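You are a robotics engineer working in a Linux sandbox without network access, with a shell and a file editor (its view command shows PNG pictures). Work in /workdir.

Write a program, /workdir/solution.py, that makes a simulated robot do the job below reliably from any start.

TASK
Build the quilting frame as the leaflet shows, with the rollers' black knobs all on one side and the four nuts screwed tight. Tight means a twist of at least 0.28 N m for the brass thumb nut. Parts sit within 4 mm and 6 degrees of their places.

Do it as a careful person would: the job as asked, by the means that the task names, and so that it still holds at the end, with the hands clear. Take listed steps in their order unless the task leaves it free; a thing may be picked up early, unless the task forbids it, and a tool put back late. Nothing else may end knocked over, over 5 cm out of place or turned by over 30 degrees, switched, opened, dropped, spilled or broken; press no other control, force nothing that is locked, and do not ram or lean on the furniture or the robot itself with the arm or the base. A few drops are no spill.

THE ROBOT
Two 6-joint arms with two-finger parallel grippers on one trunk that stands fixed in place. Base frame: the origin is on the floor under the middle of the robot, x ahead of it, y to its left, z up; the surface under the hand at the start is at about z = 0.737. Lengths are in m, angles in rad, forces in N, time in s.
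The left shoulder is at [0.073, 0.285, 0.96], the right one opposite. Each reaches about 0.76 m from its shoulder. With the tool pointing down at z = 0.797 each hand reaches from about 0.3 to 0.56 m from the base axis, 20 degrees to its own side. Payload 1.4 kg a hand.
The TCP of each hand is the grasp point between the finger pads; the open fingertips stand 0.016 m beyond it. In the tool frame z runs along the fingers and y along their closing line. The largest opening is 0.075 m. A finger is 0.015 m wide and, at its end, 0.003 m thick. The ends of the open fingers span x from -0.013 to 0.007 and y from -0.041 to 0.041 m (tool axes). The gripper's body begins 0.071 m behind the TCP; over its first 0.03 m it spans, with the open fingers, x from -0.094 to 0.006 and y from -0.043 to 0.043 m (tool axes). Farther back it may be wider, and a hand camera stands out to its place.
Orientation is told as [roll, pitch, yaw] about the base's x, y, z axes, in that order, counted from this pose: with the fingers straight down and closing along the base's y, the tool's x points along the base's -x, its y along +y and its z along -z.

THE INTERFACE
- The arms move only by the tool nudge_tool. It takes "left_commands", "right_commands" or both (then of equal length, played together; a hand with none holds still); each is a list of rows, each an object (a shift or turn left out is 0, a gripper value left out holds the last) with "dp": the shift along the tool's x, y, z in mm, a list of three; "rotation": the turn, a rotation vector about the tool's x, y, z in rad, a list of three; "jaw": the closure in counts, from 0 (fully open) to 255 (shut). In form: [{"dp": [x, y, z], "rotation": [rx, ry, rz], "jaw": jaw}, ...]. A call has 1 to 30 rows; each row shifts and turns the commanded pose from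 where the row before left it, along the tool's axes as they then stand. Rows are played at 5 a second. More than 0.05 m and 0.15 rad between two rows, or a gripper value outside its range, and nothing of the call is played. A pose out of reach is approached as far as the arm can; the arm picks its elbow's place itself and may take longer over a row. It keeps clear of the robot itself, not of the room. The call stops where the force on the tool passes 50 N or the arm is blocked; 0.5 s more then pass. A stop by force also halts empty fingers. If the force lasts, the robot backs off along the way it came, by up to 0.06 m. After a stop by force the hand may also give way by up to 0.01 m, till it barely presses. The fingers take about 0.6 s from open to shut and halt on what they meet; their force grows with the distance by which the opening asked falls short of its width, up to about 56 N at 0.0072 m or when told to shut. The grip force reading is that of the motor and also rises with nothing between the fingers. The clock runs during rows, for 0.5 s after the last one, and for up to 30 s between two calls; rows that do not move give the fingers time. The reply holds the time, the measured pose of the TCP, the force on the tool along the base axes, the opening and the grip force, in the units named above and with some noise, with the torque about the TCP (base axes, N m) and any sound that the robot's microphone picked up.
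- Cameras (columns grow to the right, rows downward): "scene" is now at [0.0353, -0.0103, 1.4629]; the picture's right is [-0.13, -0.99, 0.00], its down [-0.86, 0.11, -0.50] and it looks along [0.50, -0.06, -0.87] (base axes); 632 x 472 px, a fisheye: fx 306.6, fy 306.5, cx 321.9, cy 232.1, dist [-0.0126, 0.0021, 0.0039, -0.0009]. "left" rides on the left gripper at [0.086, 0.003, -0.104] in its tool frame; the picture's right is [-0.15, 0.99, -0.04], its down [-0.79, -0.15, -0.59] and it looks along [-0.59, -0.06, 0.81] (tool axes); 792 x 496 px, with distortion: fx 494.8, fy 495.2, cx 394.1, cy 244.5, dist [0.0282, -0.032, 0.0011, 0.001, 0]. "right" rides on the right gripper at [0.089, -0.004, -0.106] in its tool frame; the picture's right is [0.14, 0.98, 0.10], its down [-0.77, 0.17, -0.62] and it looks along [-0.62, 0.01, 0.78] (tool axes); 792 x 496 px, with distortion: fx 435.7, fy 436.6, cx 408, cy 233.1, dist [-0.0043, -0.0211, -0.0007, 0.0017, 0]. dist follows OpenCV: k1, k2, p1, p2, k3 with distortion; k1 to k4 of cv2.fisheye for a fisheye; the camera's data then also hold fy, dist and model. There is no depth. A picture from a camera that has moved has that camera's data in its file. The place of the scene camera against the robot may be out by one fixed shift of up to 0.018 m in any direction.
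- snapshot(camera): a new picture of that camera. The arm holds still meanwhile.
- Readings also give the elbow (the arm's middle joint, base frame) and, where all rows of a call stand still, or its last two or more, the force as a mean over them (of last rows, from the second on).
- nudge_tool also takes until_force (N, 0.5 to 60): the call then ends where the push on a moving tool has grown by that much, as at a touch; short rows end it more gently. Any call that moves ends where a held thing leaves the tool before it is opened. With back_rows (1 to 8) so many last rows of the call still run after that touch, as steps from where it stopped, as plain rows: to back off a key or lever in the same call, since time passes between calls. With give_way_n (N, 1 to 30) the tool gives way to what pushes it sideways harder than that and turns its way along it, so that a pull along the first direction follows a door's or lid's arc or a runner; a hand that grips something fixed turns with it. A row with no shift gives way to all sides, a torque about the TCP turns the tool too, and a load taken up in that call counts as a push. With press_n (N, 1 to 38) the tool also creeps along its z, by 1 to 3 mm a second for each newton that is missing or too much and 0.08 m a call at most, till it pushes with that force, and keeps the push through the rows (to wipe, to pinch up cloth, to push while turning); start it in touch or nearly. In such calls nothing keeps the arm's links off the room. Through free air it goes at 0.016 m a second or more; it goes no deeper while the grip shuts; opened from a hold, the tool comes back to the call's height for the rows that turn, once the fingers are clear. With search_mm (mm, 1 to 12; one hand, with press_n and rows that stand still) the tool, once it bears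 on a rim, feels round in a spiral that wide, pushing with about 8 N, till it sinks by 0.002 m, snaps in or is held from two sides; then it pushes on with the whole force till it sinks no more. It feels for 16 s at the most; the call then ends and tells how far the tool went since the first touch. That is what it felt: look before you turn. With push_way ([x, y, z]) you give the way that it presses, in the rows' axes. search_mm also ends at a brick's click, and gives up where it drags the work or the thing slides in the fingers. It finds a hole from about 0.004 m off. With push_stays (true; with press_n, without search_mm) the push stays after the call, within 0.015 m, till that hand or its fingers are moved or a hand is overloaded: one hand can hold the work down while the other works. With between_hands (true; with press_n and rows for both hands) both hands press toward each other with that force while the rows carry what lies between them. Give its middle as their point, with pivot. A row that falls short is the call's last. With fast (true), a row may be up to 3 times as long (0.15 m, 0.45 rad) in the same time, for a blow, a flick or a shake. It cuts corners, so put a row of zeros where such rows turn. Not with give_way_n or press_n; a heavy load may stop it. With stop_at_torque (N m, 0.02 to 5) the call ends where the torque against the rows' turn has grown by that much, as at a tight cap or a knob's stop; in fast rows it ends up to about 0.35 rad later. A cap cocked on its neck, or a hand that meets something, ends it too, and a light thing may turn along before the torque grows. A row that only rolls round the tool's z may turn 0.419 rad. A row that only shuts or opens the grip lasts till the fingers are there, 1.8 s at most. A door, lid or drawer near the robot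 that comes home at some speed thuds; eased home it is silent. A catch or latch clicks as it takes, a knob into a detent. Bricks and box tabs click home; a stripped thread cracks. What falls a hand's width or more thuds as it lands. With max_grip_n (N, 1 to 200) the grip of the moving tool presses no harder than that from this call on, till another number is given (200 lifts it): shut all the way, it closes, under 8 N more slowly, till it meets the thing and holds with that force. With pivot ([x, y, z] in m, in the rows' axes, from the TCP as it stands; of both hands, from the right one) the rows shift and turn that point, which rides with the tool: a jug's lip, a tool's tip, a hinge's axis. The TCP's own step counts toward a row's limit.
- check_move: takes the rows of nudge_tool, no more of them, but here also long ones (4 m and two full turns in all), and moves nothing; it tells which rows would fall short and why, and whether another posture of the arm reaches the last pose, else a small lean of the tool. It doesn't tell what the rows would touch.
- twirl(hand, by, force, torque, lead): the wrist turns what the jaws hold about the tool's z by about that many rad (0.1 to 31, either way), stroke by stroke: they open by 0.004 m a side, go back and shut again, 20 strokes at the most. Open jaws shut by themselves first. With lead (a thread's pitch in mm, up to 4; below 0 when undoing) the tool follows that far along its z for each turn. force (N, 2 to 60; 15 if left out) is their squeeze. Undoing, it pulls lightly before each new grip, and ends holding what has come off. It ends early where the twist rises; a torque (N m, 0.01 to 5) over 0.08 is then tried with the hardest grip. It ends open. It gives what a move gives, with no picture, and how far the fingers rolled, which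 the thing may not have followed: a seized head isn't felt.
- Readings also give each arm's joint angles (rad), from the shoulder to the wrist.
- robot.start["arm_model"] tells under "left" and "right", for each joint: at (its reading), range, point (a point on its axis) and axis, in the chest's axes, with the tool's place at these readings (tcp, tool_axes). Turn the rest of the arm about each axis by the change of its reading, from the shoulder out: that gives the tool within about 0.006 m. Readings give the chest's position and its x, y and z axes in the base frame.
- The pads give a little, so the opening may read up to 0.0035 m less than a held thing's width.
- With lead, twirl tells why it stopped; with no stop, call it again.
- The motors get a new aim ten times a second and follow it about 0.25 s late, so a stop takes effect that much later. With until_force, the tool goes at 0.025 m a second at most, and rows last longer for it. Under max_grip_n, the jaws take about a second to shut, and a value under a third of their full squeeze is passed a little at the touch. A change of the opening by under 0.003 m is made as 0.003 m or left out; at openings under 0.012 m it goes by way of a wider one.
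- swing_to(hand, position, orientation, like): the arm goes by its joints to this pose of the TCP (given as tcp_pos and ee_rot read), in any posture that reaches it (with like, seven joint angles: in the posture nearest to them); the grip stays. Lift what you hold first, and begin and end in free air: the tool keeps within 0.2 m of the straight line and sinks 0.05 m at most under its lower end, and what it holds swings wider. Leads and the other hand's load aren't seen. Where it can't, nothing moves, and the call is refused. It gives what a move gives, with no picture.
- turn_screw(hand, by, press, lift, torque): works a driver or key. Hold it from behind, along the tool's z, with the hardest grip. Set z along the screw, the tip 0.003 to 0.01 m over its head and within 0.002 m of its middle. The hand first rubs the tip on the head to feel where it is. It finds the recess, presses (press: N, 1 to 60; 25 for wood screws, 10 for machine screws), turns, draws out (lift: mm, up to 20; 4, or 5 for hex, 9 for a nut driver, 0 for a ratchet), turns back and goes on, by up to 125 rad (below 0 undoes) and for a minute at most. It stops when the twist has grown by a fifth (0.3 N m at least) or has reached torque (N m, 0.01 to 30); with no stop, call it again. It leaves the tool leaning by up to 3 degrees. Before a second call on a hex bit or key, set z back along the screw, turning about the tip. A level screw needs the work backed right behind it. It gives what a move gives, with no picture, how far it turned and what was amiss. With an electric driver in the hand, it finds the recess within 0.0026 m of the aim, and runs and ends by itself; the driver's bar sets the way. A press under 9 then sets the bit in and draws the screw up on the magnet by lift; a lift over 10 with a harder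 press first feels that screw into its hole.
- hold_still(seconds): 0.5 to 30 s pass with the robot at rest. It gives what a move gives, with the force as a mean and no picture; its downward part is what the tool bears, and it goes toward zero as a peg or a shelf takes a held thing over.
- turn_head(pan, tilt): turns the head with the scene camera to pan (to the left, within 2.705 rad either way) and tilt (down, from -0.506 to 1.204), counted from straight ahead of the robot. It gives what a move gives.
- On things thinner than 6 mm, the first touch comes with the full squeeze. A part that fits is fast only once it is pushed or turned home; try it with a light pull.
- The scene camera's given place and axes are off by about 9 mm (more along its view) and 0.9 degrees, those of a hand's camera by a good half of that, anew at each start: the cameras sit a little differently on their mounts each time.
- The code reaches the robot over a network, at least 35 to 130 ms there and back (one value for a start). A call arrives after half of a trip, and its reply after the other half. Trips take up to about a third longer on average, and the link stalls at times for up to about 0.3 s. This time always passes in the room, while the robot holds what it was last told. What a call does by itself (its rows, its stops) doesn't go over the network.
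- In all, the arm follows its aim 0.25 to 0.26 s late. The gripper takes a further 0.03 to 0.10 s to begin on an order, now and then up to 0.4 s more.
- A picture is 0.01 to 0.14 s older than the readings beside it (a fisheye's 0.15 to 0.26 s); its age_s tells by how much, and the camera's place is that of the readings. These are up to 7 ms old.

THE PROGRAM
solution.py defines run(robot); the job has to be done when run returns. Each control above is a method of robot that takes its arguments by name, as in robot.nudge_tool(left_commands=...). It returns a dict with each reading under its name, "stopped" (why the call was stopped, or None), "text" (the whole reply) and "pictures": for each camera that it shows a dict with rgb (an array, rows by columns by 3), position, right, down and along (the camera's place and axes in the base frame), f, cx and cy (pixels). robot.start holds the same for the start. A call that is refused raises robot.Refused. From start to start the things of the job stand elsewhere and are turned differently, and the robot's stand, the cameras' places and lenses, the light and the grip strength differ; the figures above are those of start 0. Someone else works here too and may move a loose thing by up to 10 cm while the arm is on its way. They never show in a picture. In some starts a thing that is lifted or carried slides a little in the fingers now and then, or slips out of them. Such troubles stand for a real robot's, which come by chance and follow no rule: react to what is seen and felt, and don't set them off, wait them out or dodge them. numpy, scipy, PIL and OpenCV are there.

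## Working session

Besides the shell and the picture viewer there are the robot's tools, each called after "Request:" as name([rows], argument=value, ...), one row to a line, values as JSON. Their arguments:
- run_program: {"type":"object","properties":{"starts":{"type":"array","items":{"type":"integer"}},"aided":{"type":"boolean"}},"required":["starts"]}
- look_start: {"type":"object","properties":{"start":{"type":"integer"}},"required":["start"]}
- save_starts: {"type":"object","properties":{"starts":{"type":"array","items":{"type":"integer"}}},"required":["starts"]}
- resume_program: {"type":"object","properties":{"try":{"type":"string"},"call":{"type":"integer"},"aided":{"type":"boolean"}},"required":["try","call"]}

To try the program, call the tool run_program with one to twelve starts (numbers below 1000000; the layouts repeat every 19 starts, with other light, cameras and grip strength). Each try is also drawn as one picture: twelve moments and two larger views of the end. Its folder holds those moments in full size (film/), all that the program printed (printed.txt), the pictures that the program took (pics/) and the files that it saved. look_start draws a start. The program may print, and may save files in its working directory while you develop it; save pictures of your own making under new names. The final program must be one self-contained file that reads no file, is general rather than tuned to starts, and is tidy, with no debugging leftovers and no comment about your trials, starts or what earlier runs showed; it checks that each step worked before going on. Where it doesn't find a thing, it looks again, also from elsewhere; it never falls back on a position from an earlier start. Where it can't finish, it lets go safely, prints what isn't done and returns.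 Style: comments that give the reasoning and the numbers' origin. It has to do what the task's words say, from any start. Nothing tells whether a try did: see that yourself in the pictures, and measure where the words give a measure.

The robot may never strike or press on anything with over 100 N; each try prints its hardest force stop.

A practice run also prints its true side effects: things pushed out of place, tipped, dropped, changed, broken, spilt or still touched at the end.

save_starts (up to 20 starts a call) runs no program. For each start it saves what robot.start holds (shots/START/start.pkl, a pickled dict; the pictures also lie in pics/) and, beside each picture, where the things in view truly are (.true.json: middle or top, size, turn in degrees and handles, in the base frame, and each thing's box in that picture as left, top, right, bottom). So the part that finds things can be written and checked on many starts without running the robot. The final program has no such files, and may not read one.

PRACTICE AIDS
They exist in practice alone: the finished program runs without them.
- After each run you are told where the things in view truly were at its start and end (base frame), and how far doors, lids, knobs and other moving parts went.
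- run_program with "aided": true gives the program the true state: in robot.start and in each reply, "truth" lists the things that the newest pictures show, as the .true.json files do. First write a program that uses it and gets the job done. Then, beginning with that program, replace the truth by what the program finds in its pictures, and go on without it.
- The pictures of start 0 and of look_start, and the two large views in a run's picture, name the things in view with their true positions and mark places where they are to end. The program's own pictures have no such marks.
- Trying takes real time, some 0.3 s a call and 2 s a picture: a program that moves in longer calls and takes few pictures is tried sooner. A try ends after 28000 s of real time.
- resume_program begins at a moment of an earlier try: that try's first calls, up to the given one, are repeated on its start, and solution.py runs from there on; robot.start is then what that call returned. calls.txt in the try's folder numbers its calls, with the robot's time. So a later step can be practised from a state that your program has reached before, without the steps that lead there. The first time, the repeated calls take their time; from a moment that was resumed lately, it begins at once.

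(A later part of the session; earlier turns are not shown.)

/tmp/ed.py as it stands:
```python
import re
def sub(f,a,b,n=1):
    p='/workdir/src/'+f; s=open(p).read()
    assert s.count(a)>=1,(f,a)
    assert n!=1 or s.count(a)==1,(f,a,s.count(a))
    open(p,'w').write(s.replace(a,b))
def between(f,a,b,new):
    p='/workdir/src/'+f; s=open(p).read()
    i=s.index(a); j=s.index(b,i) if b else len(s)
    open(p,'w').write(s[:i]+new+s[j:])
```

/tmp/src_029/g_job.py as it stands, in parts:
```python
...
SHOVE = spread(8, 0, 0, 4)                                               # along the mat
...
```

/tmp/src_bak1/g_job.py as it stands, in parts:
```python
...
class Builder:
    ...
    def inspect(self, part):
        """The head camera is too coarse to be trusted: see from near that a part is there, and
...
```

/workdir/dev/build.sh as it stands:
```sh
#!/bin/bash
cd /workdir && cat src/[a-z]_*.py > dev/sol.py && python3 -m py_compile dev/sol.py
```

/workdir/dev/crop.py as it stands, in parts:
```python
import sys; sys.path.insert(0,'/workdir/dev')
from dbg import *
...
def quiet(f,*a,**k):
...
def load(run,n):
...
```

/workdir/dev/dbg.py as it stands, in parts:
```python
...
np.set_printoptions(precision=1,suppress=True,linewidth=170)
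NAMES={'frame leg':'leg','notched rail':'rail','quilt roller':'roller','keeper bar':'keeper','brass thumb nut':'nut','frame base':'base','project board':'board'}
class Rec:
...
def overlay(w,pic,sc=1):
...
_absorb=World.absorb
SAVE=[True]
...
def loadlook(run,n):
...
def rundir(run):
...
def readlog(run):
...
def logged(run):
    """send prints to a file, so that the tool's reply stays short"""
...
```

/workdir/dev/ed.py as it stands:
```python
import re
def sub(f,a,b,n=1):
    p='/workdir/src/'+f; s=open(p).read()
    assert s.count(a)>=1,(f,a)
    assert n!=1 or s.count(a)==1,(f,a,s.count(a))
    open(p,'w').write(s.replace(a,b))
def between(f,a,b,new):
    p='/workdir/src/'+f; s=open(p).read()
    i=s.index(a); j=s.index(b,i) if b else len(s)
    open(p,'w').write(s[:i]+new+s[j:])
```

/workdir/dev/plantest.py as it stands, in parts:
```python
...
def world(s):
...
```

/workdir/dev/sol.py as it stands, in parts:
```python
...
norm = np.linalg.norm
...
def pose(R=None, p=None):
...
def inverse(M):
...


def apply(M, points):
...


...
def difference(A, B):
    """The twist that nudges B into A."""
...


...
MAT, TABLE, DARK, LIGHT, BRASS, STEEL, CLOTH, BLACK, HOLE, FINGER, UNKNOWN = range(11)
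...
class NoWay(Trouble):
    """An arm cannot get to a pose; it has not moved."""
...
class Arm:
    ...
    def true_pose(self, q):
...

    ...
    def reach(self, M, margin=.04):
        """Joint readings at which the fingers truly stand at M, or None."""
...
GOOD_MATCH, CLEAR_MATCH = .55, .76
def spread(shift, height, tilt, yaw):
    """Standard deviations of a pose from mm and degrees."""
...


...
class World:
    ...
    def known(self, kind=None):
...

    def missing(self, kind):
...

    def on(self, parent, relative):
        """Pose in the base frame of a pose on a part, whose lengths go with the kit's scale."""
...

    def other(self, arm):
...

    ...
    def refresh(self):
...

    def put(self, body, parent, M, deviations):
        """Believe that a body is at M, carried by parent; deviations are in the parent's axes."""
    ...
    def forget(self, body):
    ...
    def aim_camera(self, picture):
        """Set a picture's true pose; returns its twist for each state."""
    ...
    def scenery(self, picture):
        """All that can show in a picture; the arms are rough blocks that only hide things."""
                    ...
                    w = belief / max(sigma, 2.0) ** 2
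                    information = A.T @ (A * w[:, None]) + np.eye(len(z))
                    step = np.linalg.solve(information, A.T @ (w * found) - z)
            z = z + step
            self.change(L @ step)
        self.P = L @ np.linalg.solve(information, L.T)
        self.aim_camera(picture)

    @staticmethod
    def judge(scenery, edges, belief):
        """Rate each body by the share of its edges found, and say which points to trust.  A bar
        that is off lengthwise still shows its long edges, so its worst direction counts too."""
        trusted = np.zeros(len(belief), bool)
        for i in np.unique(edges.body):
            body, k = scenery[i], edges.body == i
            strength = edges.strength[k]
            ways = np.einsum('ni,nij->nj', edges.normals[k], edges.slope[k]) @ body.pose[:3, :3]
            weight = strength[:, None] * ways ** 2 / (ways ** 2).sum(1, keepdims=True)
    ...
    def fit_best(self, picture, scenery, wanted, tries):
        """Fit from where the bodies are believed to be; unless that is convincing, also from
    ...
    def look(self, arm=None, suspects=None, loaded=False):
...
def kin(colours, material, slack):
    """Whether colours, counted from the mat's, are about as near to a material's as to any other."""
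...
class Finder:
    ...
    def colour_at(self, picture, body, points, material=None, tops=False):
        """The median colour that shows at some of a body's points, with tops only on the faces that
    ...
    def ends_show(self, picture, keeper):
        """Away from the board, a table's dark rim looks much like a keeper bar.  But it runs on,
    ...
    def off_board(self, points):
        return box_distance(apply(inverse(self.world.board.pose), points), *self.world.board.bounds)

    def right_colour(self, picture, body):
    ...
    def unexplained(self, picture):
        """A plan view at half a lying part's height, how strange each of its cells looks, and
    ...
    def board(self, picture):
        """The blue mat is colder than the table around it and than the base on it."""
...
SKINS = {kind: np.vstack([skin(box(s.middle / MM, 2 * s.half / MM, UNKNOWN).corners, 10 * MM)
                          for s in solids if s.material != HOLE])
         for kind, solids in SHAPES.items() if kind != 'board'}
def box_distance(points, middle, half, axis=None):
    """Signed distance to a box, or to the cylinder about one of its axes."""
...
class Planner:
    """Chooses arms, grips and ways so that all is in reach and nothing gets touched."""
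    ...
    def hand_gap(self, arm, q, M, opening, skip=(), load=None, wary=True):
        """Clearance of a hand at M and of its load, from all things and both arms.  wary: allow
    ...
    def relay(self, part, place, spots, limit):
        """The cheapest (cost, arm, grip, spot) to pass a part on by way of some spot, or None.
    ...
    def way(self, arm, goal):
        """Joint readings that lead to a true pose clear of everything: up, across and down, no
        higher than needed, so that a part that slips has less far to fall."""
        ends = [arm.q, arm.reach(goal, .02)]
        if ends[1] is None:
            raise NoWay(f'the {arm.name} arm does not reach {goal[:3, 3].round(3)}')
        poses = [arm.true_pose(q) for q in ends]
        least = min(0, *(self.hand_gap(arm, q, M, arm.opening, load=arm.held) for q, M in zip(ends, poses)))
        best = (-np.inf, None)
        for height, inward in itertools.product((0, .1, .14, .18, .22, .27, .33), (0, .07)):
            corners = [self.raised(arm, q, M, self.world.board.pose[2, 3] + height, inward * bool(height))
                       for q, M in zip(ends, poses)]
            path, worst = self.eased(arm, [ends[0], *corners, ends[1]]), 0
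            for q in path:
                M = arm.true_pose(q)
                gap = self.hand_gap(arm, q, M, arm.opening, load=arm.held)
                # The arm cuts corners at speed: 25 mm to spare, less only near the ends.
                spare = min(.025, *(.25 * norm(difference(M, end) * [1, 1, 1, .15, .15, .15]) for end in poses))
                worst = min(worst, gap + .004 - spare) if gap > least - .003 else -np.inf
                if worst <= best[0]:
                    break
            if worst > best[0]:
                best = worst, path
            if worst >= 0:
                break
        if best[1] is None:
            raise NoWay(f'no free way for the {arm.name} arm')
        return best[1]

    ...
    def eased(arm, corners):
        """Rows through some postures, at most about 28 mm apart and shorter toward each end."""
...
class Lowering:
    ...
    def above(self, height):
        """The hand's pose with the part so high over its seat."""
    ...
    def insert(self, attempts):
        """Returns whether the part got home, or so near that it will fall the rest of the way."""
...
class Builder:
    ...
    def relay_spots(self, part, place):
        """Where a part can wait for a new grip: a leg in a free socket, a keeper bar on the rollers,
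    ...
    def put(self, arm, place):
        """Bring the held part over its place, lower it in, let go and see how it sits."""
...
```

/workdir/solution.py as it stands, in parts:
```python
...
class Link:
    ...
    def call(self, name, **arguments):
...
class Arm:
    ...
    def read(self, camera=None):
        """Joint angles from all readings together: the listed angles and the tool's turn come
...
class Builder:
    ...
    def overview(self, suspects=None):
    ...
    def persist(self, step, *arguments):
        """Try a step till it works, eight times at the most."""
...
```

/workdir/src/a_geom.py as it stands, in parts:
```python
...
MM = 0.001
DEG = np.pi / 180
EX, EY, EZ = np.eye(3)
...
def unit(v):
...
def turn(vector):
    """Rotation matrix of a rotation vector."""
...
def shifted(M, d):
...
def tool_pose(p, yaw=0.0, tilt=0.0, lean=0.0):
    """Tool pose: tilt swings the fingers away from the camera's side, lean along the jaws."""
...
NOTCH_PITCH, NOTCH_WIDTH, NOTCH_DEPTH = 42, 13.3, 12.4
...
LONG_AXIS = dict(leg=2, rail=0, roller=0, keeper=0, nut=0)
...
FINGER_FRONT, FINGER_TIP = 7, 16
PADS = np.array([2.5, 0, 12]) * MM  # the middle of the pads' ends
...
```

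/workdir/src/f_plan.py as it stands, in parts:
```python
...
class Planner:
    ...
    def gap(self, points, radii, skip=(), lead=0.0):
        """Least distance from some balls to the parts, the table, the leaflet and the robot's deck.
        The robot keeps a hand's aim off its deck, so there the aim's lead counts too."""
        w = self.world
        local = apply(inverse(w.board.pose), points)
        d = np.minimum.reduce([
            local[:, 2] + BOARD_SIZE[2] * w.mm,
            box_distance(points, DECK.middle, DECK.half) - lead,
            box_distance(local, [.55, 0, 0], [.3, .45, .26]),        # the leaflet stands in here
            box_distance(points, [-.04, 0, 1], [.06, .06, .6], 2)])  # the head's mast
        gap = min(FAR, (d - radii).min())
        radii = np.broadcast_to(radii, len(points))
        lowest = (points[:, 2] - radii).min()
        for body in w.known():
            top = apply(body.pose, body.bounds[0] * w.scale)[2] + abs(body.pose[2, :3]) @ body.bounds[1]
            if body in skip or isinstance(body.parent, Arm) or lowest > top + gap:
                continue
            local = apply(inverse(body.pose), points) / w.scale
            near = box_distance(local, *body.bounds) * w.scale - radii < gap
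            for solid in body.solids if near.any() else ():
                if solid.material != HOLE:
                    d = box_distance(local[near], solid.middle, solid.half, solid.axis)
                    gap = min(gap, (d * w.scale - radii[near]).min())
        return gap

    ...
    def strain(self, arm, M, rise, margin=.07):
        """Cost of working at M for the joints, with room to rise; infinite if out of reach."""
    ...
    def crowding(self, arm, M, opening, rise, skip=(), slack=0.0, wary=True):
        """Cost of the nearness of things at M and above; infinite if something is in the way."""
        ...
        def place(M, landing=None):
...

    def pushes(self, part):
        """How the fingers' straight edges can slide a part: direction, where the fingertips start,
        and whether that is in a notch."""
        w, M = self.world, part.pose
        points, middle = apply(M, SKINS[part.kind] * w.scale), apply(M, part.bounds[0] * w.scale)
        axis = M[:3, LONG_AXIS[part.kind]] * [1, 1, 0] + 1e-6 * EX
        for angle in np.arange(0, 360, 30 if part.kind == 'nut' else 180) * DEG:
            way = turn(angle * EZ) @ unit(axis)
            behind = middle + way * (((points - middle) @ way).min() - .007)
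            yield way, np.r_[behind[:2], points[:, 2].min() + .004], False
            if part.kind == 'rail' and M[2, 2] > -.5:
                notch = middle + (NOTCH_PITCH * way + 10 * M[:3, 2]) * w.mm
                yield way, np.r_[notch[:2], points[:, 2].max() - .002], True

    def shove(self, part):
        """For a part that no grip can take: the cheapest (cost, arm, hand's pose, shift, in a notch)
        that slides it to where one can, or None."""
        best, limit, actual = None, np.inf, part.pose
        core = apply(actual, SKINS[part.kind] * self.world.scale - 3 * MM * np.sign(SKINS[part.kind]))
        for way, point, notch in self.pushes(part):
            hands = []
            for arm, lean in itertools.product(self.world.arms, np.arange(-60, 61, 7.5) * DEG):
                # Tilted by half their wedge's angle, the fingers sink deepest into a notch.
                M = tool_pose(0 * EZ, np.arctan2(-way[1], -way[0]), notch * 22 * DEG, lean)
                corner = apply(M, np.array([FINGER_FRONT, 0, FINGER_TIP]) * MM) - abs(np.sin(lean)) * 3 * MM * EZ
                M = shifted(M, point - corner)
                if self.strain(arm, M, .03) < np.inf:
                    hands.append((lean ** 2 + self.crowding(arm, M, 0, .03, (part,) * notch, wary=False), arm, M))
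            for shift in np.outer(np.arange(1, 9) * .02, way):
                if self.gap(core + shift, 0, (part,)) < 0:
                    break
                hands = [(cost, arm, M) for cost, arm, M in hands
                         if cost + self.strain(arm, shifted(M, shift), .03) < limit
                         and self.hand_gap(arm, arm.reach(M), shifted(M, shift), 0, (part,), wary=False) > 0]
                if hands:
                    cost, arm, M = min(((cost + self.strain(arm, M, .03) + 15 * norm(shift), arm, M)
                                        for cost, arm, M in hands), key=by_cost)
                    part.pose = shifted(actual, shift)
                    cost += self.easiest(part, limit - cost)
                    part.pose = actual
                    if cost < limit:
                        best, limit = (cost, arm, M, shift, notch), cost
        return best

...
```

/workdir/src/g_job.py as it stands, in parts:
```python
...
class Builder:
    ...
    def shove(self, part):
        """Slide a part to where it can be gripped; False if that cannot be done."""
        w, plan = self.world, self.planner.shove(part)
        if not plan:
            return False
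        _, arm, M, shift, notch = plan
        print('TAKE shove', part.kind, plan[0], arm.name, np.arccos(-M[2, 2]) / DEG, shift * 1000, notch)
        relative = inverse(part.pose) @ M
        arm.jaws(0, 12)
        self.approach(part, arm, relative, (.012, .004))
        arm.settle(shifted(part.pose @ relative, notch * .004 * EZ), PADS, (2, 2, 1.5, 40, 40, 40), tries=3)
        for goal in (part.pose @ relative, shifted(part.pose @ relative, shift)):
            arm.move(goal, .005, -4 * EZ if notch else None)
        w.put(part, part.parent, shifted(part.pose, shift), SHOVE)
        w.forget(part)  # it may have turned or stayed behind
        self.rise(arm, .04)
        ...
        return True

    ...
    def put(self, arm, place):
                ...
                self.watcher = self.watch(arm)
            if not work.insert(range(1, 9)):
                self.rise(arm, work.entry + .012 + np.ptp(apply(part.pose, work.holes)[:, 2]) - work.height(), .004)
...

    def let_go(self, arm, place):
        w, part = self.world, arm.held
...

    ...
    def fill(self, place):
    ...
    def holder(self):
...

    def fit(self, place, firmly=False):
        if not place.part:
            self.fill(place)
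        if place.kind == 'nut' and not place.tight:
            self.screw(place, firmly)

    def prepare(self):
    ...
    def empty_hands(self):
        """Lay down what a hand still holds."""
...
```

```bash
cd /workdir && python3 - <<'EOF'
import sys; sys.path.insert(0,'/workdir/dev')
from crop import *
w0,_=quiet(load,'043_start395',545); M=w0.bodies[11].pose
ims=[]
for n in (537,543,559,564,570):
    w,pic=quiet(load,'043_start395',n); F=w.builder.finder; b=w.bodies[11]
    old=F.mat_colours.get(pic.arm); w.put(b,w.base,M,spread(3,.5,0,2)); w.fit_best(pic,w.scenery(pic),[b],3); w.aim_camera(pic); F.unexplained(pic)
    np.set_printoptions(precision=2)
    c=F.colour_at(pic,b,.7*SKINS['keeper'],DARK,True); d=c-F.mat_colours[pic.arm]
    print(n,np.round(b.marks,2),'mat',old,F.mat_colours[pic.arm],'col',d,'pale %.2f'%(d@[-3,1,1]),kin(d,DARK,.05),kin(d,LIGHT,.02),'off',F.off_board([b.pose[:3,3]]),F.ends_show(pic,b))
    ims.append(overlay(w,pic))
cv2.imwrite('/tmp/a.png',np.vstack([np.hstack(ims[1:3]),np.hstack(ims[3:5])]))
EOF
```

```text
537 [ 0.87 44.58 11.35] mat [-0.14 -0.17  4.23] [-0.14 -0.17  4.23] col [0.39 0.3  0.26] pale -0.60 True False off [0.1] False
543 [ 0.85 59.1  10.75] mat [-0.14 -0.15  4.45] [-0.14 -0.15  4.45] col [ 0.42  0.29 -0.14] pale -1.10 True False off [0.1] False
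559 [ 0.84 99.23 24.2 ] mat [-0.14 -0.15  4.45] [-0.14 -0.15  4.41] col [ 0.41  0.28 -0.04] pale -0.98 True False off [0.1] False
564 [ 0.86 57.01 14.28] mat [-0.14 -0.15  4.41] [-0.14 -0.14  4.42] col [ 0.41  0.28 -0.16] pale -1.12 True False off [0.1] False
570 [ 0.85 49.34 12.33] mat [-0.14 -0.17  4.23] [-0.15 -0.17  4.15] col [0.44 0.35 0.19] pale -0.77 True False off [0.1] False
```

```bash
cd /workdir && cp dev/sol.py dev/sol_v2.py && python3 - <<'EOF'
import sys; sys.path.insert(0,'dev')
from ed import *
sub('e_find.py','''        return box_distance(apply(inverse(self.world.board.pose), points), *self.world.board.bounds)
''','''        """How far points lie beside the board, as seen from above."""
        return box_distance(apply(inverse(self.world.board.pose), points) * [1, 1, 0], *self.world.board.bounds)
''')
between('f_plan.py','''        least = min(0, *(self.hand_gap''','''    @staticmethod
    def raised''','''        gaps = [self.hand_gap(arm, q, M, arm.opening, load=arm.held) for q, M in zip(ends, poses)]

        def shortfall(q):
            """The arm sags and cuts corners at speed: 21 mm to spare, less only near a cramped end."""
            M = arm.true_pose(q)
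            gap = self.hand_gap(arm, q, M, arm.opening, load=arm.held)
            distances = np.array([norm(difference(M, end) * [1, 1, 1, .15, .15, .15]) for end in poses])
            spare = min(.021, *np.maximum(gaps, 0) - .004 + distances / 4)
            return max(0, spare - gap) if gap > min(0, *gaps) - .003 else np.inf

        best = (np.inf, None)
        for height, inward in itertools.product((0, .1, .14, .18, .22, .27, .33), (0, .07)):
            tops = [self.raised(arm, q, M, self.world.board.pose[2, 3] + height, inward * bool(height))
                    for q, M in zip(ends, poses)]
            # Each stretch counts by itself, or a cramped start would excuse a close shave later on.
            cost = (height + inward / 3) / 30
            for weight, stretch in ((2, tops), (1, [ends[0], tops[0]]), (1, [tops[1], ends[1]])):
                if cost < best[0]:
                    cost += weight * max(map(shortfall, self.eased(arm, stretch)))
            if cost < best[0]:
                best = cost, tops
        if best[1] is None:
            raise NoWay(f'no free way for the {arm.name} arm')
        return self.eased(arm, [ends[0], *best[1], ends[1]])

''')
EOF
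dev/build.sh; python3 - <<'EOF'
import re,glob,collections
# matches of seated legs in the watcher's looks while a rail is being put
vals=[]
for f in sorted(glob.glob('/workdir/runs/0[23]*/log.txt')+glob.glob('/workdir/runs/043*/log.txt')):
    cur=None
    for l in open(f):
        m=re.match(r'TAKE (\w+) (\d+) (\w+) (\w+)',l)
        if l.startswith(('TAKE','SCREW')): cur=m.groups() if m else None
        if 'sits' in l or l.startswith('Trying'): cur=None
        if cur and cur[0]=='rail' and cur[3]=='True' and l.startswith('  look') and l.split()[2] not in (cur[2],'scene'):
            vals.append((min([(float(a),int(b)) for a,b in re.findall(r'leg\d:([\d.]+)/(\d+)',l) if int(b)>12] or [(.7,0)]),f.split('/')[3],l.split()[1]))
print(len(vals),len({v[1] for v in vals})); print(sorted(vals)[:25])
EOF
```

```text
4 1
[((0.7, 0), '043_start395', '#320'), ((0.7, 0), '043_start395', '#323'), ((0.7, 0), '043_start395', '#327'), ((0.7, 0), '043_start395', '#335')]
```

```bash
cd /workdir && ls runs/*/log.txt | sed 's/runs.//;s/.log.txt//' | tr '\n' ' '; echo; du -sh runs; df -h . | tail -1; for f in runs/0[23]*/log.txt; do grep -c "^TAKE rail" $f; done | sort | uniq -c; cat > dev/ways.py <<'EOF'
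"""old against new way(), on recorded travels (from one look to the next of the same arm, if far apart)"""
import sys; sys.path.insert(0,'/workdir/dev')
from crop import *
import sol_v2, inspect, textwrap
ns=dict(vars(sol)); exec(textwrap.dedent(inspect.getsource(sol_v2.Planner.way)),ns); old=ns['way']
def rate(P,arm,path):
    qs=[q for a,b in zip([arm.q]+path,path) for q in np.linspace(a,b,4)[1:]]; Ms=[arm.true_pose(q) for q in qs]
    # least gap while more than 2 cm (sideways) from both ends
    g=[P.hand_gap(arm,q,M,arm.opening,load=arm.held) for q,M in zip(qs,Ms) if min(norm((M-E)[:2,3]) for E in (Ms[0],Ms[-1]))>.01]
    return min(g or [.04])*1000,(max(M[2,3] for M in Ms)-P.world.board.pose[2,3])*1000,len(path)
for run in sys.argv[1:]:
    ns_=sorted(int(f[-8:-4]) for f in glob.glob(rundir(run)+'/dbg/*.pkl')); prev=None
    for n in ns_:
        w,pic,a,k=pickle.load(open(rundir(run)+'/dbg/%04d.pkl'%n,'rb'))
        if prev and pic.arm and prev[1].arm and pic.arm.name==prev[1].arm.name and pic.arm.held and prev[1].arm.held and norm((pic.arm.pose-prev[1].arm.pose)[:3,3])>.05:
            w0,p0=prev; arm=p0.arm; P=Planner(w0); o=w0.other(arm); o.q=w.other(pic.arm).q; w0.refresh(); out=[]
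            for f in (old,Planner.way):
                t=time.process_time()
                try: path=f(P,arm,pic.arm.pose); t=time.process_time()-t; out.append('gap %3.0f top %3.0f rows %2d'%rate(P,arm,path)+' %.1fs'%t)
                except NoWay: out.append('none')
            print(run,n,arm.held.kind,'|',' | '.join(out))
        prev=w,pic
EOF
python3 dev/ways.py 043_start395 043_start400
```

```text
022_start102 022_start107 022_start109 022_start112 022_start95 022_start97 023_start116 023_start121 023_start126 023_start128 023_start131 023_start132 027_start4 028_start118 028_start61 028_start62 028_start65 028_start73 028_start96 029_start118 029_start133 029_start134 029_start139 029_start141 029_start142 029_start143 029_start144 029_start146 029_start148 029_start62 029_start73 030_start133 030_start139 030_start143 030_start144 031_start118 031_start139 031_start141 031_start143 032_start118 032_start142 038_start322 039_start322 039_start324 039_start325 039_start326 039_start327 039_start328 039_start329 039_start330 039_start331 039_start332 039_start333 039_start334 040_start335 040_start336 040_start337 040_start338 040_start339 040_start340 040_start341 040_start342 040_start343 040_start346 040_start347 040_start351 041_start361 041_start362 041_start365 041_start366 041_start367 041_start369 041_start370 041_start377 041_start384 041_start385 041_start386 041_start388 043_start395 043_start400 
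8.6G	runs
/dev/vda        252G   11G   71G  14% /
     32 0
     20 2
      1 3
      1 7
043_start395 241 rail | gap  23 top 180 rows 29 0.4s | gap  23 top 180 rows 29 0.6s
043_start395 273 rail | gap  24 top 220 rows 64 1.1s | gap  24 top 220 rows 64 1.9s
043_start395 299 rail | gap  26 top 220 rows 45 1.0s | gap  26 top 220 rows 45 1.3s
043_start395 405 roller | gap  27 top 180 rows 27 0.6s | gap  27 top 180 rows 27 0.7s
043_start395 458 roller | gap  31 top 180 rows 27 0.6s | gap  31 top 180 rows 27 0.7s
043_start395 488 roller | gap  32 top 181 rows 32 0.7s | gap  32 top 181 rows 32 0.9s
043_start395 530 keeper | gap  36 top 187 rows 26 0.5s | gap  36 top 187 rows 26 0.6s
043_start395 585 keeper | gap  37 top 192 rows 30 0.6s | gap  37 top 192 rows 30 0.8s
043_start395 617 keeper | gap  21 top 212 rows 10 0.0s | gap  21 top 212 rows 10 0.1s
043_start395 1155 keeper | gap  35 top 180 rows 10 0.1s | gap  35 top 180 rows 10 0.2s
043_start400 42 rail | gap  23 top 220 rows 46 0.7s | gap  23 top 220 rows 46 1.1s
043_start400 216 leg | gap  40 top 160 rows 36 0.4s | gap  40 top 160 rows 36 0.7s
043_start400 297 rail | gap   6 top 171 rows 18 0.2s | gap  28 top 186 rows 20 0.5s
043_start400 316 rail | gap  40 top 157 rows  5 0.4s | gap  40 top 157 rows  5 0.1s
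043_start400 335 rail | gap   6 top 171 rows 17 0.1s | gap  16 top 171 rows 20 0.4s
043_start400 352 rail | gap  40 top 157 rows  5 0.0s | gap  40 top 157 rows  5 0.1s
043_start400 374 roller | gap  24 top 180 rows 26 0.6s | gap  24 top 180 rows 26 0.7s
043_start400 411 roller | gap  27 top 180 rows 30 0.6s | gap  27 top 180 rows 30 0.7s
043_start400 443 roller | gap  25 top 180 rows 33 0.7s | gap  25 top 180 rows 33 0.9s
043_start400 484 keeper | gap  26 top 188 rows 31 0.5s | gap  26 top 188 rows 31 0.7s
043_start400 517 keeper | gap   8 top 171 rows 18 0.1s | gap  16 top 171 rows 21 0.5s
043_start400 598 nut | gap  17 top 172 rows 23 0.4s | gap  28 top 189 rows 24 0.6s
043_start400 752 nut | gap  26 top 187 rows 22 0.4s | gap  26 top 187 rows 22 0.5s
043_start400 950 nut | gap   7 top 171 rows 13 0.2s | gap  17 top 173 rows 21 0.3s
043_start400 1076 nut | gap  17 top 172 rows 37 0.5s | gap  17 top 172 rows 37 0.6s
```

```bash
cd /workdir && ls -d runs/*/dbg | sed 's/runs.//;s/.dbg//' | grep -vE "^0(39|40|41)" | tr '\n' ' '; (python3 dev/ways.py 022_start102 022_start107 022_start109 023_start116 023_start121 > /tmp/w1.txt 2>&1 &  python3 dev/ways.py 029_start134 029_start146 029_start148 023_start126 023_start128 > /tmp/w2.txt 2>&1; wait); tail -n 2 /tmp/w1.txt /tmp/w2.txt; cat /tmp/w1.txt /tmp/w2.txt | awk '$5=="gap"{n++; if($6<12)a++; if($14<12)b++; t+=$16-$8; if($6<10||$14<14||$16-$8>30||$14<$6-2)print} END{print n,a,b,t/n}'
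```

```text
008_start0 009_start0 010_start0 011_start0 012_start3 015_start3 016_start3 020_start3 021_start76 021_start77 021_start80 021_start81 021_start84 021_start85 021_start86 021_start87 021_start88 021_start89 021_start91 021_start92 022_start102 022_start107 022_start109 022_start112 022_start95 022_start97 023_start116 023_start121 023_start126 023_start128 023_start131 023_start132 027_start4 028_start118 028_start61 028_start62 028_start65 028_start73 028_start96 029_start118 029_start133 029_start134 029_start139 029_start141 029_start142 029_start143 029_start144 029_start146 029_start148 029_start62 029_start73 030_start133 030_start139 030_start143 030_start144 031_start118 031_start139 031_start141 031_start143 032_start118 032_start142 033_start190 033_start191 033_start194 033_start195 033_start196 033_start198 033_start199 033_start200 033_start201 033_start203 033_start205 033_start206 034_start209 034_start211 034_start212 034_start213 034_start216 034_start217 034_start218 034_start221 034_start223 034_start224 034_start226 034_start227 035_start228 035_start229 035_start230 035_start231 035_start234 035_start235 035_start238 035_start239 035_start240 035_start242 035_start244 035_start246 038_start322 043_start395 043_start400 ==> /tmp/w1.txt <==

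==> /tmp/w2.txt <==
029_start148 867 nut | gap  13 top 167 rows 16 0.3s | gap  17 top 169 rows 18 0.5s
029_start148 1040 nut | gap  18 top 171 rows 32 0.4s | gap  18 top 171 rows 32 0.5s
029_start134 355 rail | gap   6 top 173 rows 18 0.2s | gap  28 top 186 rows 20 0.5s
029_start134 393 rail | gap   6 top 172 rows 17 0.1s | gap  16 top 172 rows 20 0.4s
029_start134 575 keeper | gap   9 top 176 rows 18 0.1s | gap  20 top 179 rows 27 0.4s
029_start146 224 rail | gap   3 top 171 rows 12 0.1s | gap  25 top 180 rows 15 0.3s
029_start148 231 rail | gap   3 top 167 rows 15 0.2s | gap  29 top 184 rows 17 0.4s
029_start148 265 rail | gap  -2 top 151 rows 12 0.2s | gap  -2 top 151 rows 12 0.2s
36 9 1 2.52778
```

```bash
cd /workdir && python3 - <<'EOF'
import json,glob,numpy as np
seen={}
for d in sorted(glob.glob('/workdir/shots/*'),key=lambda s:int(s.split('/')[-1])):
    n=int(d.split('/')[-1]); T={}
    for f in glob.glob(d+'/**/*.true.json',recursive=True):
        j=json.load(open(f)); j=j if isinstance(j,list) else j.get('things',j)
        for t in j: T[t['name']]=t
    if 'quilting frame leaflet' in T and 'project board' in T and n%19 not in seen:
        seen[n%19]=1; L,B=T['quilting frame leaflet'],T['project board']; a=np.radians(B['yaw']+90); d=np.subtract(L['centre'],B['centre'])
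        print(n,round(d[0]*np.cos(a)+d[1]*np.sin(a),3),round(-d[0]*np.sin(a)+d[1]*np.cos(a),3),L['yaw']-B['yaw'],L['size'],L.get('tilt'))
print(len(seen))
EOF
python3 - <<'EOF'
import sys; sys.path.insert(0,'/workdir/dev')
from dbg import *
seen={}
for f in sorted(glob.glob('/workdir/runs/0[34]*/log.pkl')):
    run=f.split('/')[3]; n=int(run.split('start')[1])%19
    if n in seen: continue
    T={}
    for _,_,r in readlog(run)[:60]:
        for t in r.get('truth') or []: T[t['name']]=t
    if 'quilting frame leaflet' in T and 'project board' in T:
        L,B=T['quilting frame leaflet'],T['project board']; a=np.radians(B['yaw']+90); d=np.subtract(L['centre'],B['centre'])
        seen[n]=(round(d[0]*np.cos(a)+d[1]*np.sin(a),3),round(-d[0]*np.sin(a)+d[1]*np.cos(a),3),L['yaw']-B['yaw'],L['size'])
for n in sorted(seen): print(n,*seen[n])
EOF
```

```text
0
1 0.388 -0.055 15.0 [0.42, 0.193, 0.265]
11 0.315 -0.088 2.0 [0.42, 0.193, 0.265]
```

```bash
cd /workdir && sed -n 228,250p src/a_geom.py; python3 - <<'EOF'
import sys; sys.path.insert(0,'dev')
from ed import *
sub('f_plan.py','''            box_distance(local, [.55, 0, 0], [.3, .45, .26]),        # the leaflet stands in here
            box_distance(points, [-.04, 0, 1], [.06, .06, .6], 2)])  # the head's mast''','''            box_distance(local, [.57, 0, 0], [.3, .43, .24]) - lead,  # the leaflet stands in here
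            box_distance(points, [-.04, 0, 1], [.06, .06, .6], 2)])   # the head's mast''')
between('f_plan.py','    def pushes(self, part):','''            for shift in np.outer(np.arange(1, 9)''','''    def pushes(self, part):
        """How the shut fingers can slide a part: the direction, the hand's poses to start from, each
        with a cost, and whether it has to press down.  Their straight edges push at its end or in a notch."""
        w, M = self.world, part.pose
        points, middle = apply(M, SKINS[part.kind] * w.scale), apply(M, part.bounds[0] * w.scale)
        axis = M[:3, LONG_AXIS[part.kind]] * [1, 1, 0] + 1e-6 * EX
        bottom, top = points[:, 2].min(), points[:, 2].max()

        def edge_at(point, height, way, tilt):
            for lean in np.arange(-60, 61, 7.5) * DEG:
                N = tool_pose(0 * EZ, np.arctan2(-way[1], -way[0]), tilt, lean)
                corner = apply(N, np.array([FINGER_FRONT, 0, FINGER_TIP]) * MM) - abs(np.sin(lean)) * 3 * MM * EZ
                yield lean ** 2, shifted(N, np.r_[point[:2], height] - corner)

        def flat_on_top(way):
            for tilt, roll in itertools.product(np.arange(55, 73, 2.5) * DEG, np.array([-100, -80, 80, 100]) * DEG):
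                N = tool_pose(0 * EZ, np.arctan2(-way[1], -way[0]), tilt) @ pose(turn(roll * EZ))
                yield 3.0, shifted(N, np.r_[middle[:2], top + 3 * MM] - apply(N, PADS))

        for angle in np.arange(0, 360, 30 if part.kind == 'nut' else 180) * DEG:
            way = turn(angle * EZ) @ unit(axis)
            behind = middle + way * (((points - middle) @ way).min() - .007)
            yield way, edge_at(behind, bottom + .004, way, 0), False
            if part.kind == 'rail' and M[2, 2] > -.5:
                # Tilted by half their wedge's angle, the fingers sink deepest into a notch.
                notch = middle + (NOTCH_PITCH * way + 10 * M[:3, 2]) * w.mm
                yield way, edge_at(notch, top - .002, way, 22 * DEG), True
        # Rolled onto its side, the hand can lie flatter than its camera otherwise lets it.  It then
        # reaches 7 cm farther, and can draw a part nearer by its top.
        way = unit(np.r_[min((arm.foot - middle[:2] for arm in w.arms), key=norm), 0])
        yield way, flat_on_top(way), True

    def shove(self, part):
        """For a part that no grip can take: the cheapest (cost, arm, hand's pose, shift, pressing)
        that slides it to where one can, or None."""
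        best, limit, actual = None, np.inf, part.pose
        core = apply(actual, SKINS[part.kind] * self.world.scale - 3 * MM * np.sign(SKINS[part.kind]))
        for way, poses, pressing in self.pushes(part):
            hands = [(cost + self.crowding(arm, M, 0, .03, (part,) * pressing, wary=False), arm, M)
                     for (cost, M), arm in itertools.product(poses, self.world.arms)
                     if self.strain(arm, M, .03) < np.inf]
''')
sub('f_plan.py','(cost, arm, M, shift, notch), cost','(cost, arm, M, shift, pressing), cost')
sub('f_plan.py','np.outer(np.arange(1, 9) * .02, way)','np.outer(np.r_[2:8, 8:17:2] / 100, way)')
sub('g_job.py','_, arm, M, shift, notch = plan','_, arm, M, shift, pressing = plan')
sub('g_job.py','shift * 1000, notch)','shift * 1000, pressing)')
sub('g_job.py','notch * .004 * EZ','pressing * .004 * EZ')
sub('g_job.py','-4 * EZ if notch else None','-4 * EZ if pressing else None')
# legs that leave their sockets
sub('g_job.py','''            if not work.insert(range(1, 9)):''','''            if not (self.legs_stand(place) and work.insert(range(1, 9))):''')
sub('g_job.py','''    def let_go(self, arm, place):''','''    def legs_stand(self, place):
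        """A rail that misses a stud can lever its leg half out; that leg then counts as missing."""
        w = self.world
        if place.kind == 'rail' and self.watcher:
            w.look(self.watcher, {w.base: SHOVE})
            for socket in place.supports:
                if socket.part.match < GOOD_MATCH - .15 and socket.part.seen > 12:
                    w.forget(socket.part)
                    socket.part = None
        return all(support.part for support in place.supports)

    def let_go(self, arm, place):''')
sub('g_job.py','''    def fit(self, place, firmly=False):
        if not place.part:
            self.fill(place)
''','''    def fit(self, place, firmly=False):
        for empty in [p for p in (*place.supports, place) if not p.part]:
            if self.holder() and self.holder().held.kind != empty.kind:
                self.empty_hands()
            self.fill(empty)
''')
EOF
dev/build.sh; sed -n 120,150p dev/dbg.py; python3 - <<'EOF'
import sys; sys.path.insert(0,'/workdir/dev')
from crop import *
ns=sorted(int(f[-8:-4]) for f in glob.glob('/workdir/runs/043_start400/dbg/*.pkl')); print(ns[:16])
os.system("grep -n -B3 'TAKE early' /workdir/runs/043_start400/log.txt | cut -c1-150")
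EOF
```

```text
# A finger's sections in the tool frame (mm), measured from its outline in the hand pictures:
# z, the heel's x, how far the heel lies behind the pad's plane, and the thickness.  The edge
# toward the camera is straight, at FINGER_FRONT.
FINGER_SECTIONS = [(16, -3, 0, 2.6), (-10.6, -28.8, .7, 7.4), (-45, -61, 3, 22.5), (-54, -94, 3, 24.5)]
FINGER_FRONT, FINGER_TIP = 7, 16
PADS = np.array([2.5, 0, 12]) * MM  # the middle of the pads' ends


def finger_shapes(opening):
    solids, half = [], opening / MM / 2
    for side in (-1, 1):
        for i, pair in enumerate(zip(FINGER_SECTIONS, FINGER_SECTIONS[1:])):
            corners = [[x, side * (half + y), z] for z, heel, recess, thick in pair
                       for x, inner in ((heel, recess), (FINGER_FRONT, 0)) for y in (inner, thick)]
            solids.append(block(corners, FINGER if i < 2 else UNKNOWN))
    return solids + [box([-43, 0, -88], [102, 2 * half + 56, 50], UNKNOWN)]


class Body:
    """A rigid thing.  Its pose is kept relative to what carries it: board, base or hand."""

    def __init__(self, kind, slot=None, solids=None):
            if t['name'] in NAMES: T=[u for u in T if u['name']!=t['name'] or norm(np.subtract(u['centre'],t['centre']))>.015]+[t]
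    return T
def to_world(w,T):
    """rigid map from true coordinates to the filter's, by legs and rollers"""
    A,B=[],[]
    for t in T:
        k=NAMES[t['name']]
        if k in ('leg','roller','nut'):
            c=min([apply(b.pose,np.array(OFF.get(k,[0,0,0]))*w.mm) for b in w.known(k)]+[np.zeros(3)],key=lambda c:norm(c-t['centre']))
            if norm(c-t['centre'])<.028: A.append(t['centre']); B.append(c)
    A,B=np.array(A),np.array(B); a,b=A-A.mean(0),B-B.mean(0)
    R=turn(EZ*np.arctan2((a[:,0]*b[:,1]-a[:,1]*b[:,0]).sum(),(a[:,:2]*b[:,:2]).sum()))
    return pose(R,B.mean(0)-R@A.mean(0))
def logged(run):
    """send prints to a file, so that the tool's reply stays short"""
    def f(robot):
        out=sys.stdout; sys.stdout=open('log.txt','w',buffering=1); t=time.time()
        try: run(robot)
        except Exception:
            import traceback; e=traceback.format_exc(); print(e); print('! CRASH',e.strip().split('\n')[-1])
        finally:
            sys.stdout=out
            print(*[l.strip()[:110] for l in open('log.txt') if l.startswith(('Trying','Giving','Not done','The ','!'))][-12:],'real %.0f s, cpu %.0f s'%(time.time()-t,time.process_time()),sep='\n')
    return f
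_init=Builder.__init__
def _binit(s,robot):
    _init(s,robot if isinstance(robot,Rec) else Rec(robot)); s.world.builder=s
Builder.__init__=_binit
43-         try rail [0.717, -0.308, 0.741] [0.34, 55.95, -20.26] True
44-         try rail [0.706, -0.336, 0.742] [0.49, 38.65, 0.87] True
45-         try rail [0.708, -0.254, 0.742] [0.39, 43.6, -5.73] True
46:TAKE early 2.5482400088442283 right 42.50000000006254 0.0279558260602119
[6, 8, 12, 14, 17, 19, 23, 29, 32, 39, 42, 48, 54, 57, 64, 68]
```

```bash
cd /workdir && python3 - <<'EOF'
import sys; sys.path.insert(0,'/workdir/dev')
from crop import *
w,pic=quiet(load,'043_start400',23); B=w.builder; P=B.planner
for arm in w.arms: arm.q=arm.reach(tool_pose([.25, .5 * arm.side, .99], .8 * arm.side))
w.refresh(); rail=max(w.known('rail'),key=lambda b:b.pose[0,3]); M0=rail.pose; print(M0[:3,3]*1000)
for d in ([.069,.071],[.03,0],[.05,-.05],[.08,0],[.09,.03],[.04,.09],[0,-.1],[.02,.1]):
    w.put(rail,w.board,shifted(M0,np.r_[d,0]),spread(1,1,0,1)); P.memo.clear(); t=time.process_time()
    r=P.relay(rail,B.places[5],B.relay_spots(rail,B.places[5]),np.inf); plan=P.shove(rail)
    print(d,'relay',r and round(r[0],1),'shove',plan and (round(plan[0],1),plan[1].name,round(np.arccos(-plan[2][2,2])/DEG),plan[3]*1000,plan[4],plan[1].reach(plan[2]).round(2).tolist()),'%.1fs'%(time.process_time()-t))
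EOF
```

```text
Traceback (most recent call last):
  File "<stdin>", line 5, in <module>
ValueError: max() iterable argument is empty
```

```bash
cd /workdir && cat > /tmp/t.py <<'EOF'
import sys; sys.path.insert(0,'/workdir/dev')
from crop import *
w,pic=quiet(load,'043_start400',29); B=w.builder; P=B.planner
for arm in w.arms: arm.q=arm.reach(tool_pose([.25, .5 * arm.side, .99], .8 * arm.side))
w.refresh(); rail=max(w.known('rail'),key=lambda b:b.pose[0,3]); M0=rail.pose; print(M0[:3,3]*1000); P.failed=[]
for d in ([.069,.071],[.03,0],[.05,-.05],[.08,0],[.09,.03],[.04,.09],[0,-.1],[.02,.1]):
    w.put(rail,w.board,shifted(M0,np.r_[d,0]),spread(1,1,0,1)); P.memo.clear(); t=time.process_time()
    r=P.relay(rail,B.places[5],B.relay_spots(rail,B.places[5]),np.inf); plan=P.shove(rail)
    print(d,'relay',r and round(r[0],1),'shove',plan and (round(plan[0],1),plan[1].name,round(np.arccos(-plan[2][2,2])/DEG),plan[3]*1000,plan[4],plan[1].reach(plan[2]).round(2).tolist()),'%.1fs'%(time.process_time()-t))
EOF
python3 /tmp/t.py
```

```text
[ 712.4 -296.1  737.8]
[0.069, 0.071] relay None shove (np.float64(6.4), 'right', 60, array([-49.7,  -5.2,   0. ]), True, [0.2, 1.45, 0.84, -0.26, 1.65, -1.68]) 10.4s
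[0.03, 0] relay 3.2 shove None 3.3s
[0.05, -0.05] relay 5.5 shove None 2.4s
[0.08, 0] relay None shove (np.float64(8.4), 'right', 55, array([-40. ,  -0.2,   0. ]), True, [0.1, 1.52, 0.62, -0.02, 1.65, -1.67]) 9.0s
[0.09, 0.03] relay None shove None 1.2s
[0.04, 0.09] relay 4.5 shove (np.float64(4.9), 'right', 56, array([ 0.3, 20. ,  0. ]), True, [0.25, 1.33, 0.9, -0.05, 2.01, 1.45]) 9.8s
[0, -0.1] relay 3.2 shove (np.float64(3.6), 'right', 52, array([ -0.3, -20. ,   0. ]), False, [0.12, 1.2, 1.33, -0.36, 1.68, -1.47]) 12.4s
[0.02, 0.1] relay 3.4 shove (np.float64(3.6), 'right', 56, array([ 0.3, 20. ,  0. ]), True, [0.28, 1.25, 1.07, -0.13, 2.04, 1.47]) 9.9s
```

```bash
cd /workdir && grep -n snapshot runs/042_start400/calls.txt | sed -n 13,20p | tr '\n' ';'; cat >> dev/dbg.py <<'EOF'
def graft(robot,run,n):
    """the beliefs of one try at the robot's present state in another try of the same start"""
    w,pic,a,k=loadlook(run,n); _absorb(w,pic,*a,**k); SAVE[0]=True
    w.link.robot=Rec(robot); w.link.call('hold_still',seconds=.5); w.link.adrift={'left','right'}
    for arm in w.arms: arm.read()
    w.refresh(); w.builder.planner.failed=[]
    return w,w.builder
EOF
cat > dev/stub_drag.py <<'EOF'
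import sys; sys.path.insert(0,'/workdir/dev')
from dbg import *
def go(robot):
    w,B=graft(robot,'043_start400',29)
    w.forget(max(w.known('rail'),key=lambda b:b.pose[0,3]))
    try: B.persist(B.prepare)
    except Trouble as t: print('Giving up',t)
    B.overview()
run=logged(go)
EOF
cp dev/stub_drag.py solution.py
```

```text
40:40 118.0 s snapshot;49:49 138.5 s snapshot;53:53 156.4 s snapshot;56:56 162.1 s snapshot;60:60 173.5 s snapshot;63:63 184.5 s snapshot;66:66 195.2 s snapshot;67:67 197.0 s snapshot;
```

Request:
resume_program(try="042_start400", call=60, aided=true)

```text
start 400: the program ran to its end; ended at 210 s after 14 calls; force stops 0; side effects: none; picture: runs/045_start400/film.png
truly, at the start (base frame, m): frame leg middle [0.441, -0.342, 0.809], turned -87.0 degrees; frame leg middle [0.509, -0.341, 0.809], turned 91.0 degrees; frame leg middle [0.578, -0.34, 0.809], turned 91.0 degrees; frame leg middle [0.646, -0.339, 0.809], turned 91.0 degrees; notched rail middle [0.477, 0.266, 0.752], turned 170.0 degrees; notched rail middle [0.722, -0.29, 0.742], turned 90.0 degrees; quilt roller middle [0.534, 0.434, 0.757], turned 1.0 degrees; quilt roller middle [0.534, 0.375, 0.757], turned 1.0 degrees; quilt roller middle [0.535, 0.316, 0.757], turned 1.0 degrees; keeper bar middle [0.448, -0.197, 0.746], turned 174.0 degrees; keeper bar middle [0.496, -0.295, 0.746], turned 176.0 degrees; brass thumb nut middle [0.422, 0.128, 0.747], turned 94.0 degrees; brass thumb nut middle [0.402, 0.09, 0.747], turned -103.0 degrees; brass thumb nut middle [0.428, -0.026, 0.747], turned -177.0 degrees; brass thumb nut middle [0.401, -0.063, 0.747], turned -74.0 degrees; project board middle [0.539, 0.046, 0.747], turned -89.0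 degrees
truly, at the end (base frame, m): frame leg middle [0.441, -0.342, 0.809], turned -87.0 degrees; frame leg middle [0.509, -0.341, 0.809], turned 91.0 degrees; frame leg middle [0.578, -0.34, 0.809], turned 91.0 degrees; frame leg middle [0.646, -0.339, 0.809], turned 91.0 degrees; notched rail middle [0.477, 0.266, 0.752], turned 170.0 degrees; notched rail middle [0.791, -0.219, 0.742], turned 90.0 degrees; quilt roller middle [0.534, 0.434, 0.757], turned 1.0 degrees; quilt roller middle [0.534, 0.375, 0.757], turned 1.0 degrees; quilt roller middle [0.535, 0.316, 0.757], turned 1.0 degrees; keeper bar middle [0.448, -0.197, 0.746], turned 174.0 degrees; keeper bar middle [0.496, -0.295, 0.746], turned 176.0 degrees; brass thumb nut middle [0.422, 0.128, 0.747], turned 94.0 degrees; brass thumb nut middle [0.402, 0.09, 0.747], turned -103.0 degrees; brass thumb nut middle [0.428, -0.026, 0.747], turned -177.0 degrees; brass thumb nut middle [0.401, -0.063, 0.747], turned -74.0 degrees
real 42 s, cpu 20 s
```

```bash
cd /workdir && grep -v " try " runs/045_start400/log.txt | cut -c1-170 | head -70
```

```text
  look #5 right cam 1.2mm 0.11deg s=0.9803 f=0.86 (0.1s) 
  look #8 scene cam 1.3mm 0.09deg s=0.9803 f=0.00 (0.3s)  leg4:0.63/25 leg5:0.62/25
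  look #9 scene cam 0.5mm 0.03deg s=0.9803 f=0.00 (0.3s)  leg4:0.65/25 leg5:0.62/25
  look #11 right cam 0.5mm 0.04deg s=0.9803 f=0.79 (0.1s) 
  look #14 scene cam 0.4mm 0.03deg s=0.9804 f=0.00 (0.3s)  leg4:0.61/25 leg5:0.58/25
```

```bash
cd /workdir && cut -c1-120 runs/045_start400/log.txt | head -20; python3 - <<'EOF'
import sys; sys.path.insert(0,'/workdir/dev')
from crop import *
w,pic=quiet(load,'045_start400',14); B=w.builder; P=B.planner
print([(b.pose[:3,3]*1000,b.pose[2,2]) for b in w.known('rail')],w.board.pose[:3,3]*1000)
w,pic=quiet(load,'045_start400',5); a=overlay(w,pic)
w,pic=quiet(load,'045_start400',11); cv2.imwrite('/tmp/a.png',np.hstack([a,overlay(w,pic)]))
EOF
```

```text
  look #5 right cam 1.2mm 0.11deg s=0.9803 f=0.86 (0.1s) 
         try rail [0.567, -0.088, 0.836] [0.06, 66.34, -83.1] False
         try rail [0.567, -0.088, 0.836] [0.06, 66.34, -83.13] False
         try rail [0.771, -0.227, 0.738] [0.66, 88.25, 13.39] True
         try rail [0.773, -0.227, 0.736] [0.24, 75.8, -27.09] True
         try rail [0.773, -0.227, 0.736] [0.24, 96.1, -54.78] True
         try rail [0.771, -0.227, 0.738] [0.55, 78.5, -10.17] True
         try rail [0.771, -0.227, 0.748] [0.64, 72.3, 15.23] True
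         try rail [0.773, -0.227, 0.746] [0.17, 75.35, -48.43] True
         try rail [0.773, -0.227, 0.746] [0.24, 92.22, -35.24] True
         try rail [0.771, -0.227, 0.748] [0.53, 62.45, -9.08] True
         try rail [0.781, -0.268, 0.738] [0.24, 88.85, -45.1] True
         try rail [0.781, -0.186, 0.738] [0.24, 87.8, -45.79] True
  look #8 scene cam 1.3mm 0.09deg s=0.9803 f=0.00 (0.3s)  leg4:0.63/25 leg5:0.62/25
  look #9 scene cam 0.5mm 0.03deg s=0.9803 f=0.00 (0.3s)  leg4:0.65/25 leg5:0.62/25
         try rail [0.566, 0.171, 0.836] [0.08, 74.05, -64.41] False
         try rail [0.566, 0.171, 0.836] [0.08, 74.05, -64.42] False
         try rail [0.567, -0.088, 0.836] [0.54, 65.4, -15.42] False
         try rail [0.567, -0.088, 0.836] [0.54, 65.4, -15.41] False
         try rail [0.778, -0.225, 0.738] [0.4, 44.55, -11.98] True
[(array([471.3, 262.5, 747.6]), np.float64(1.0))] [531.5  41.8 736.1]
```

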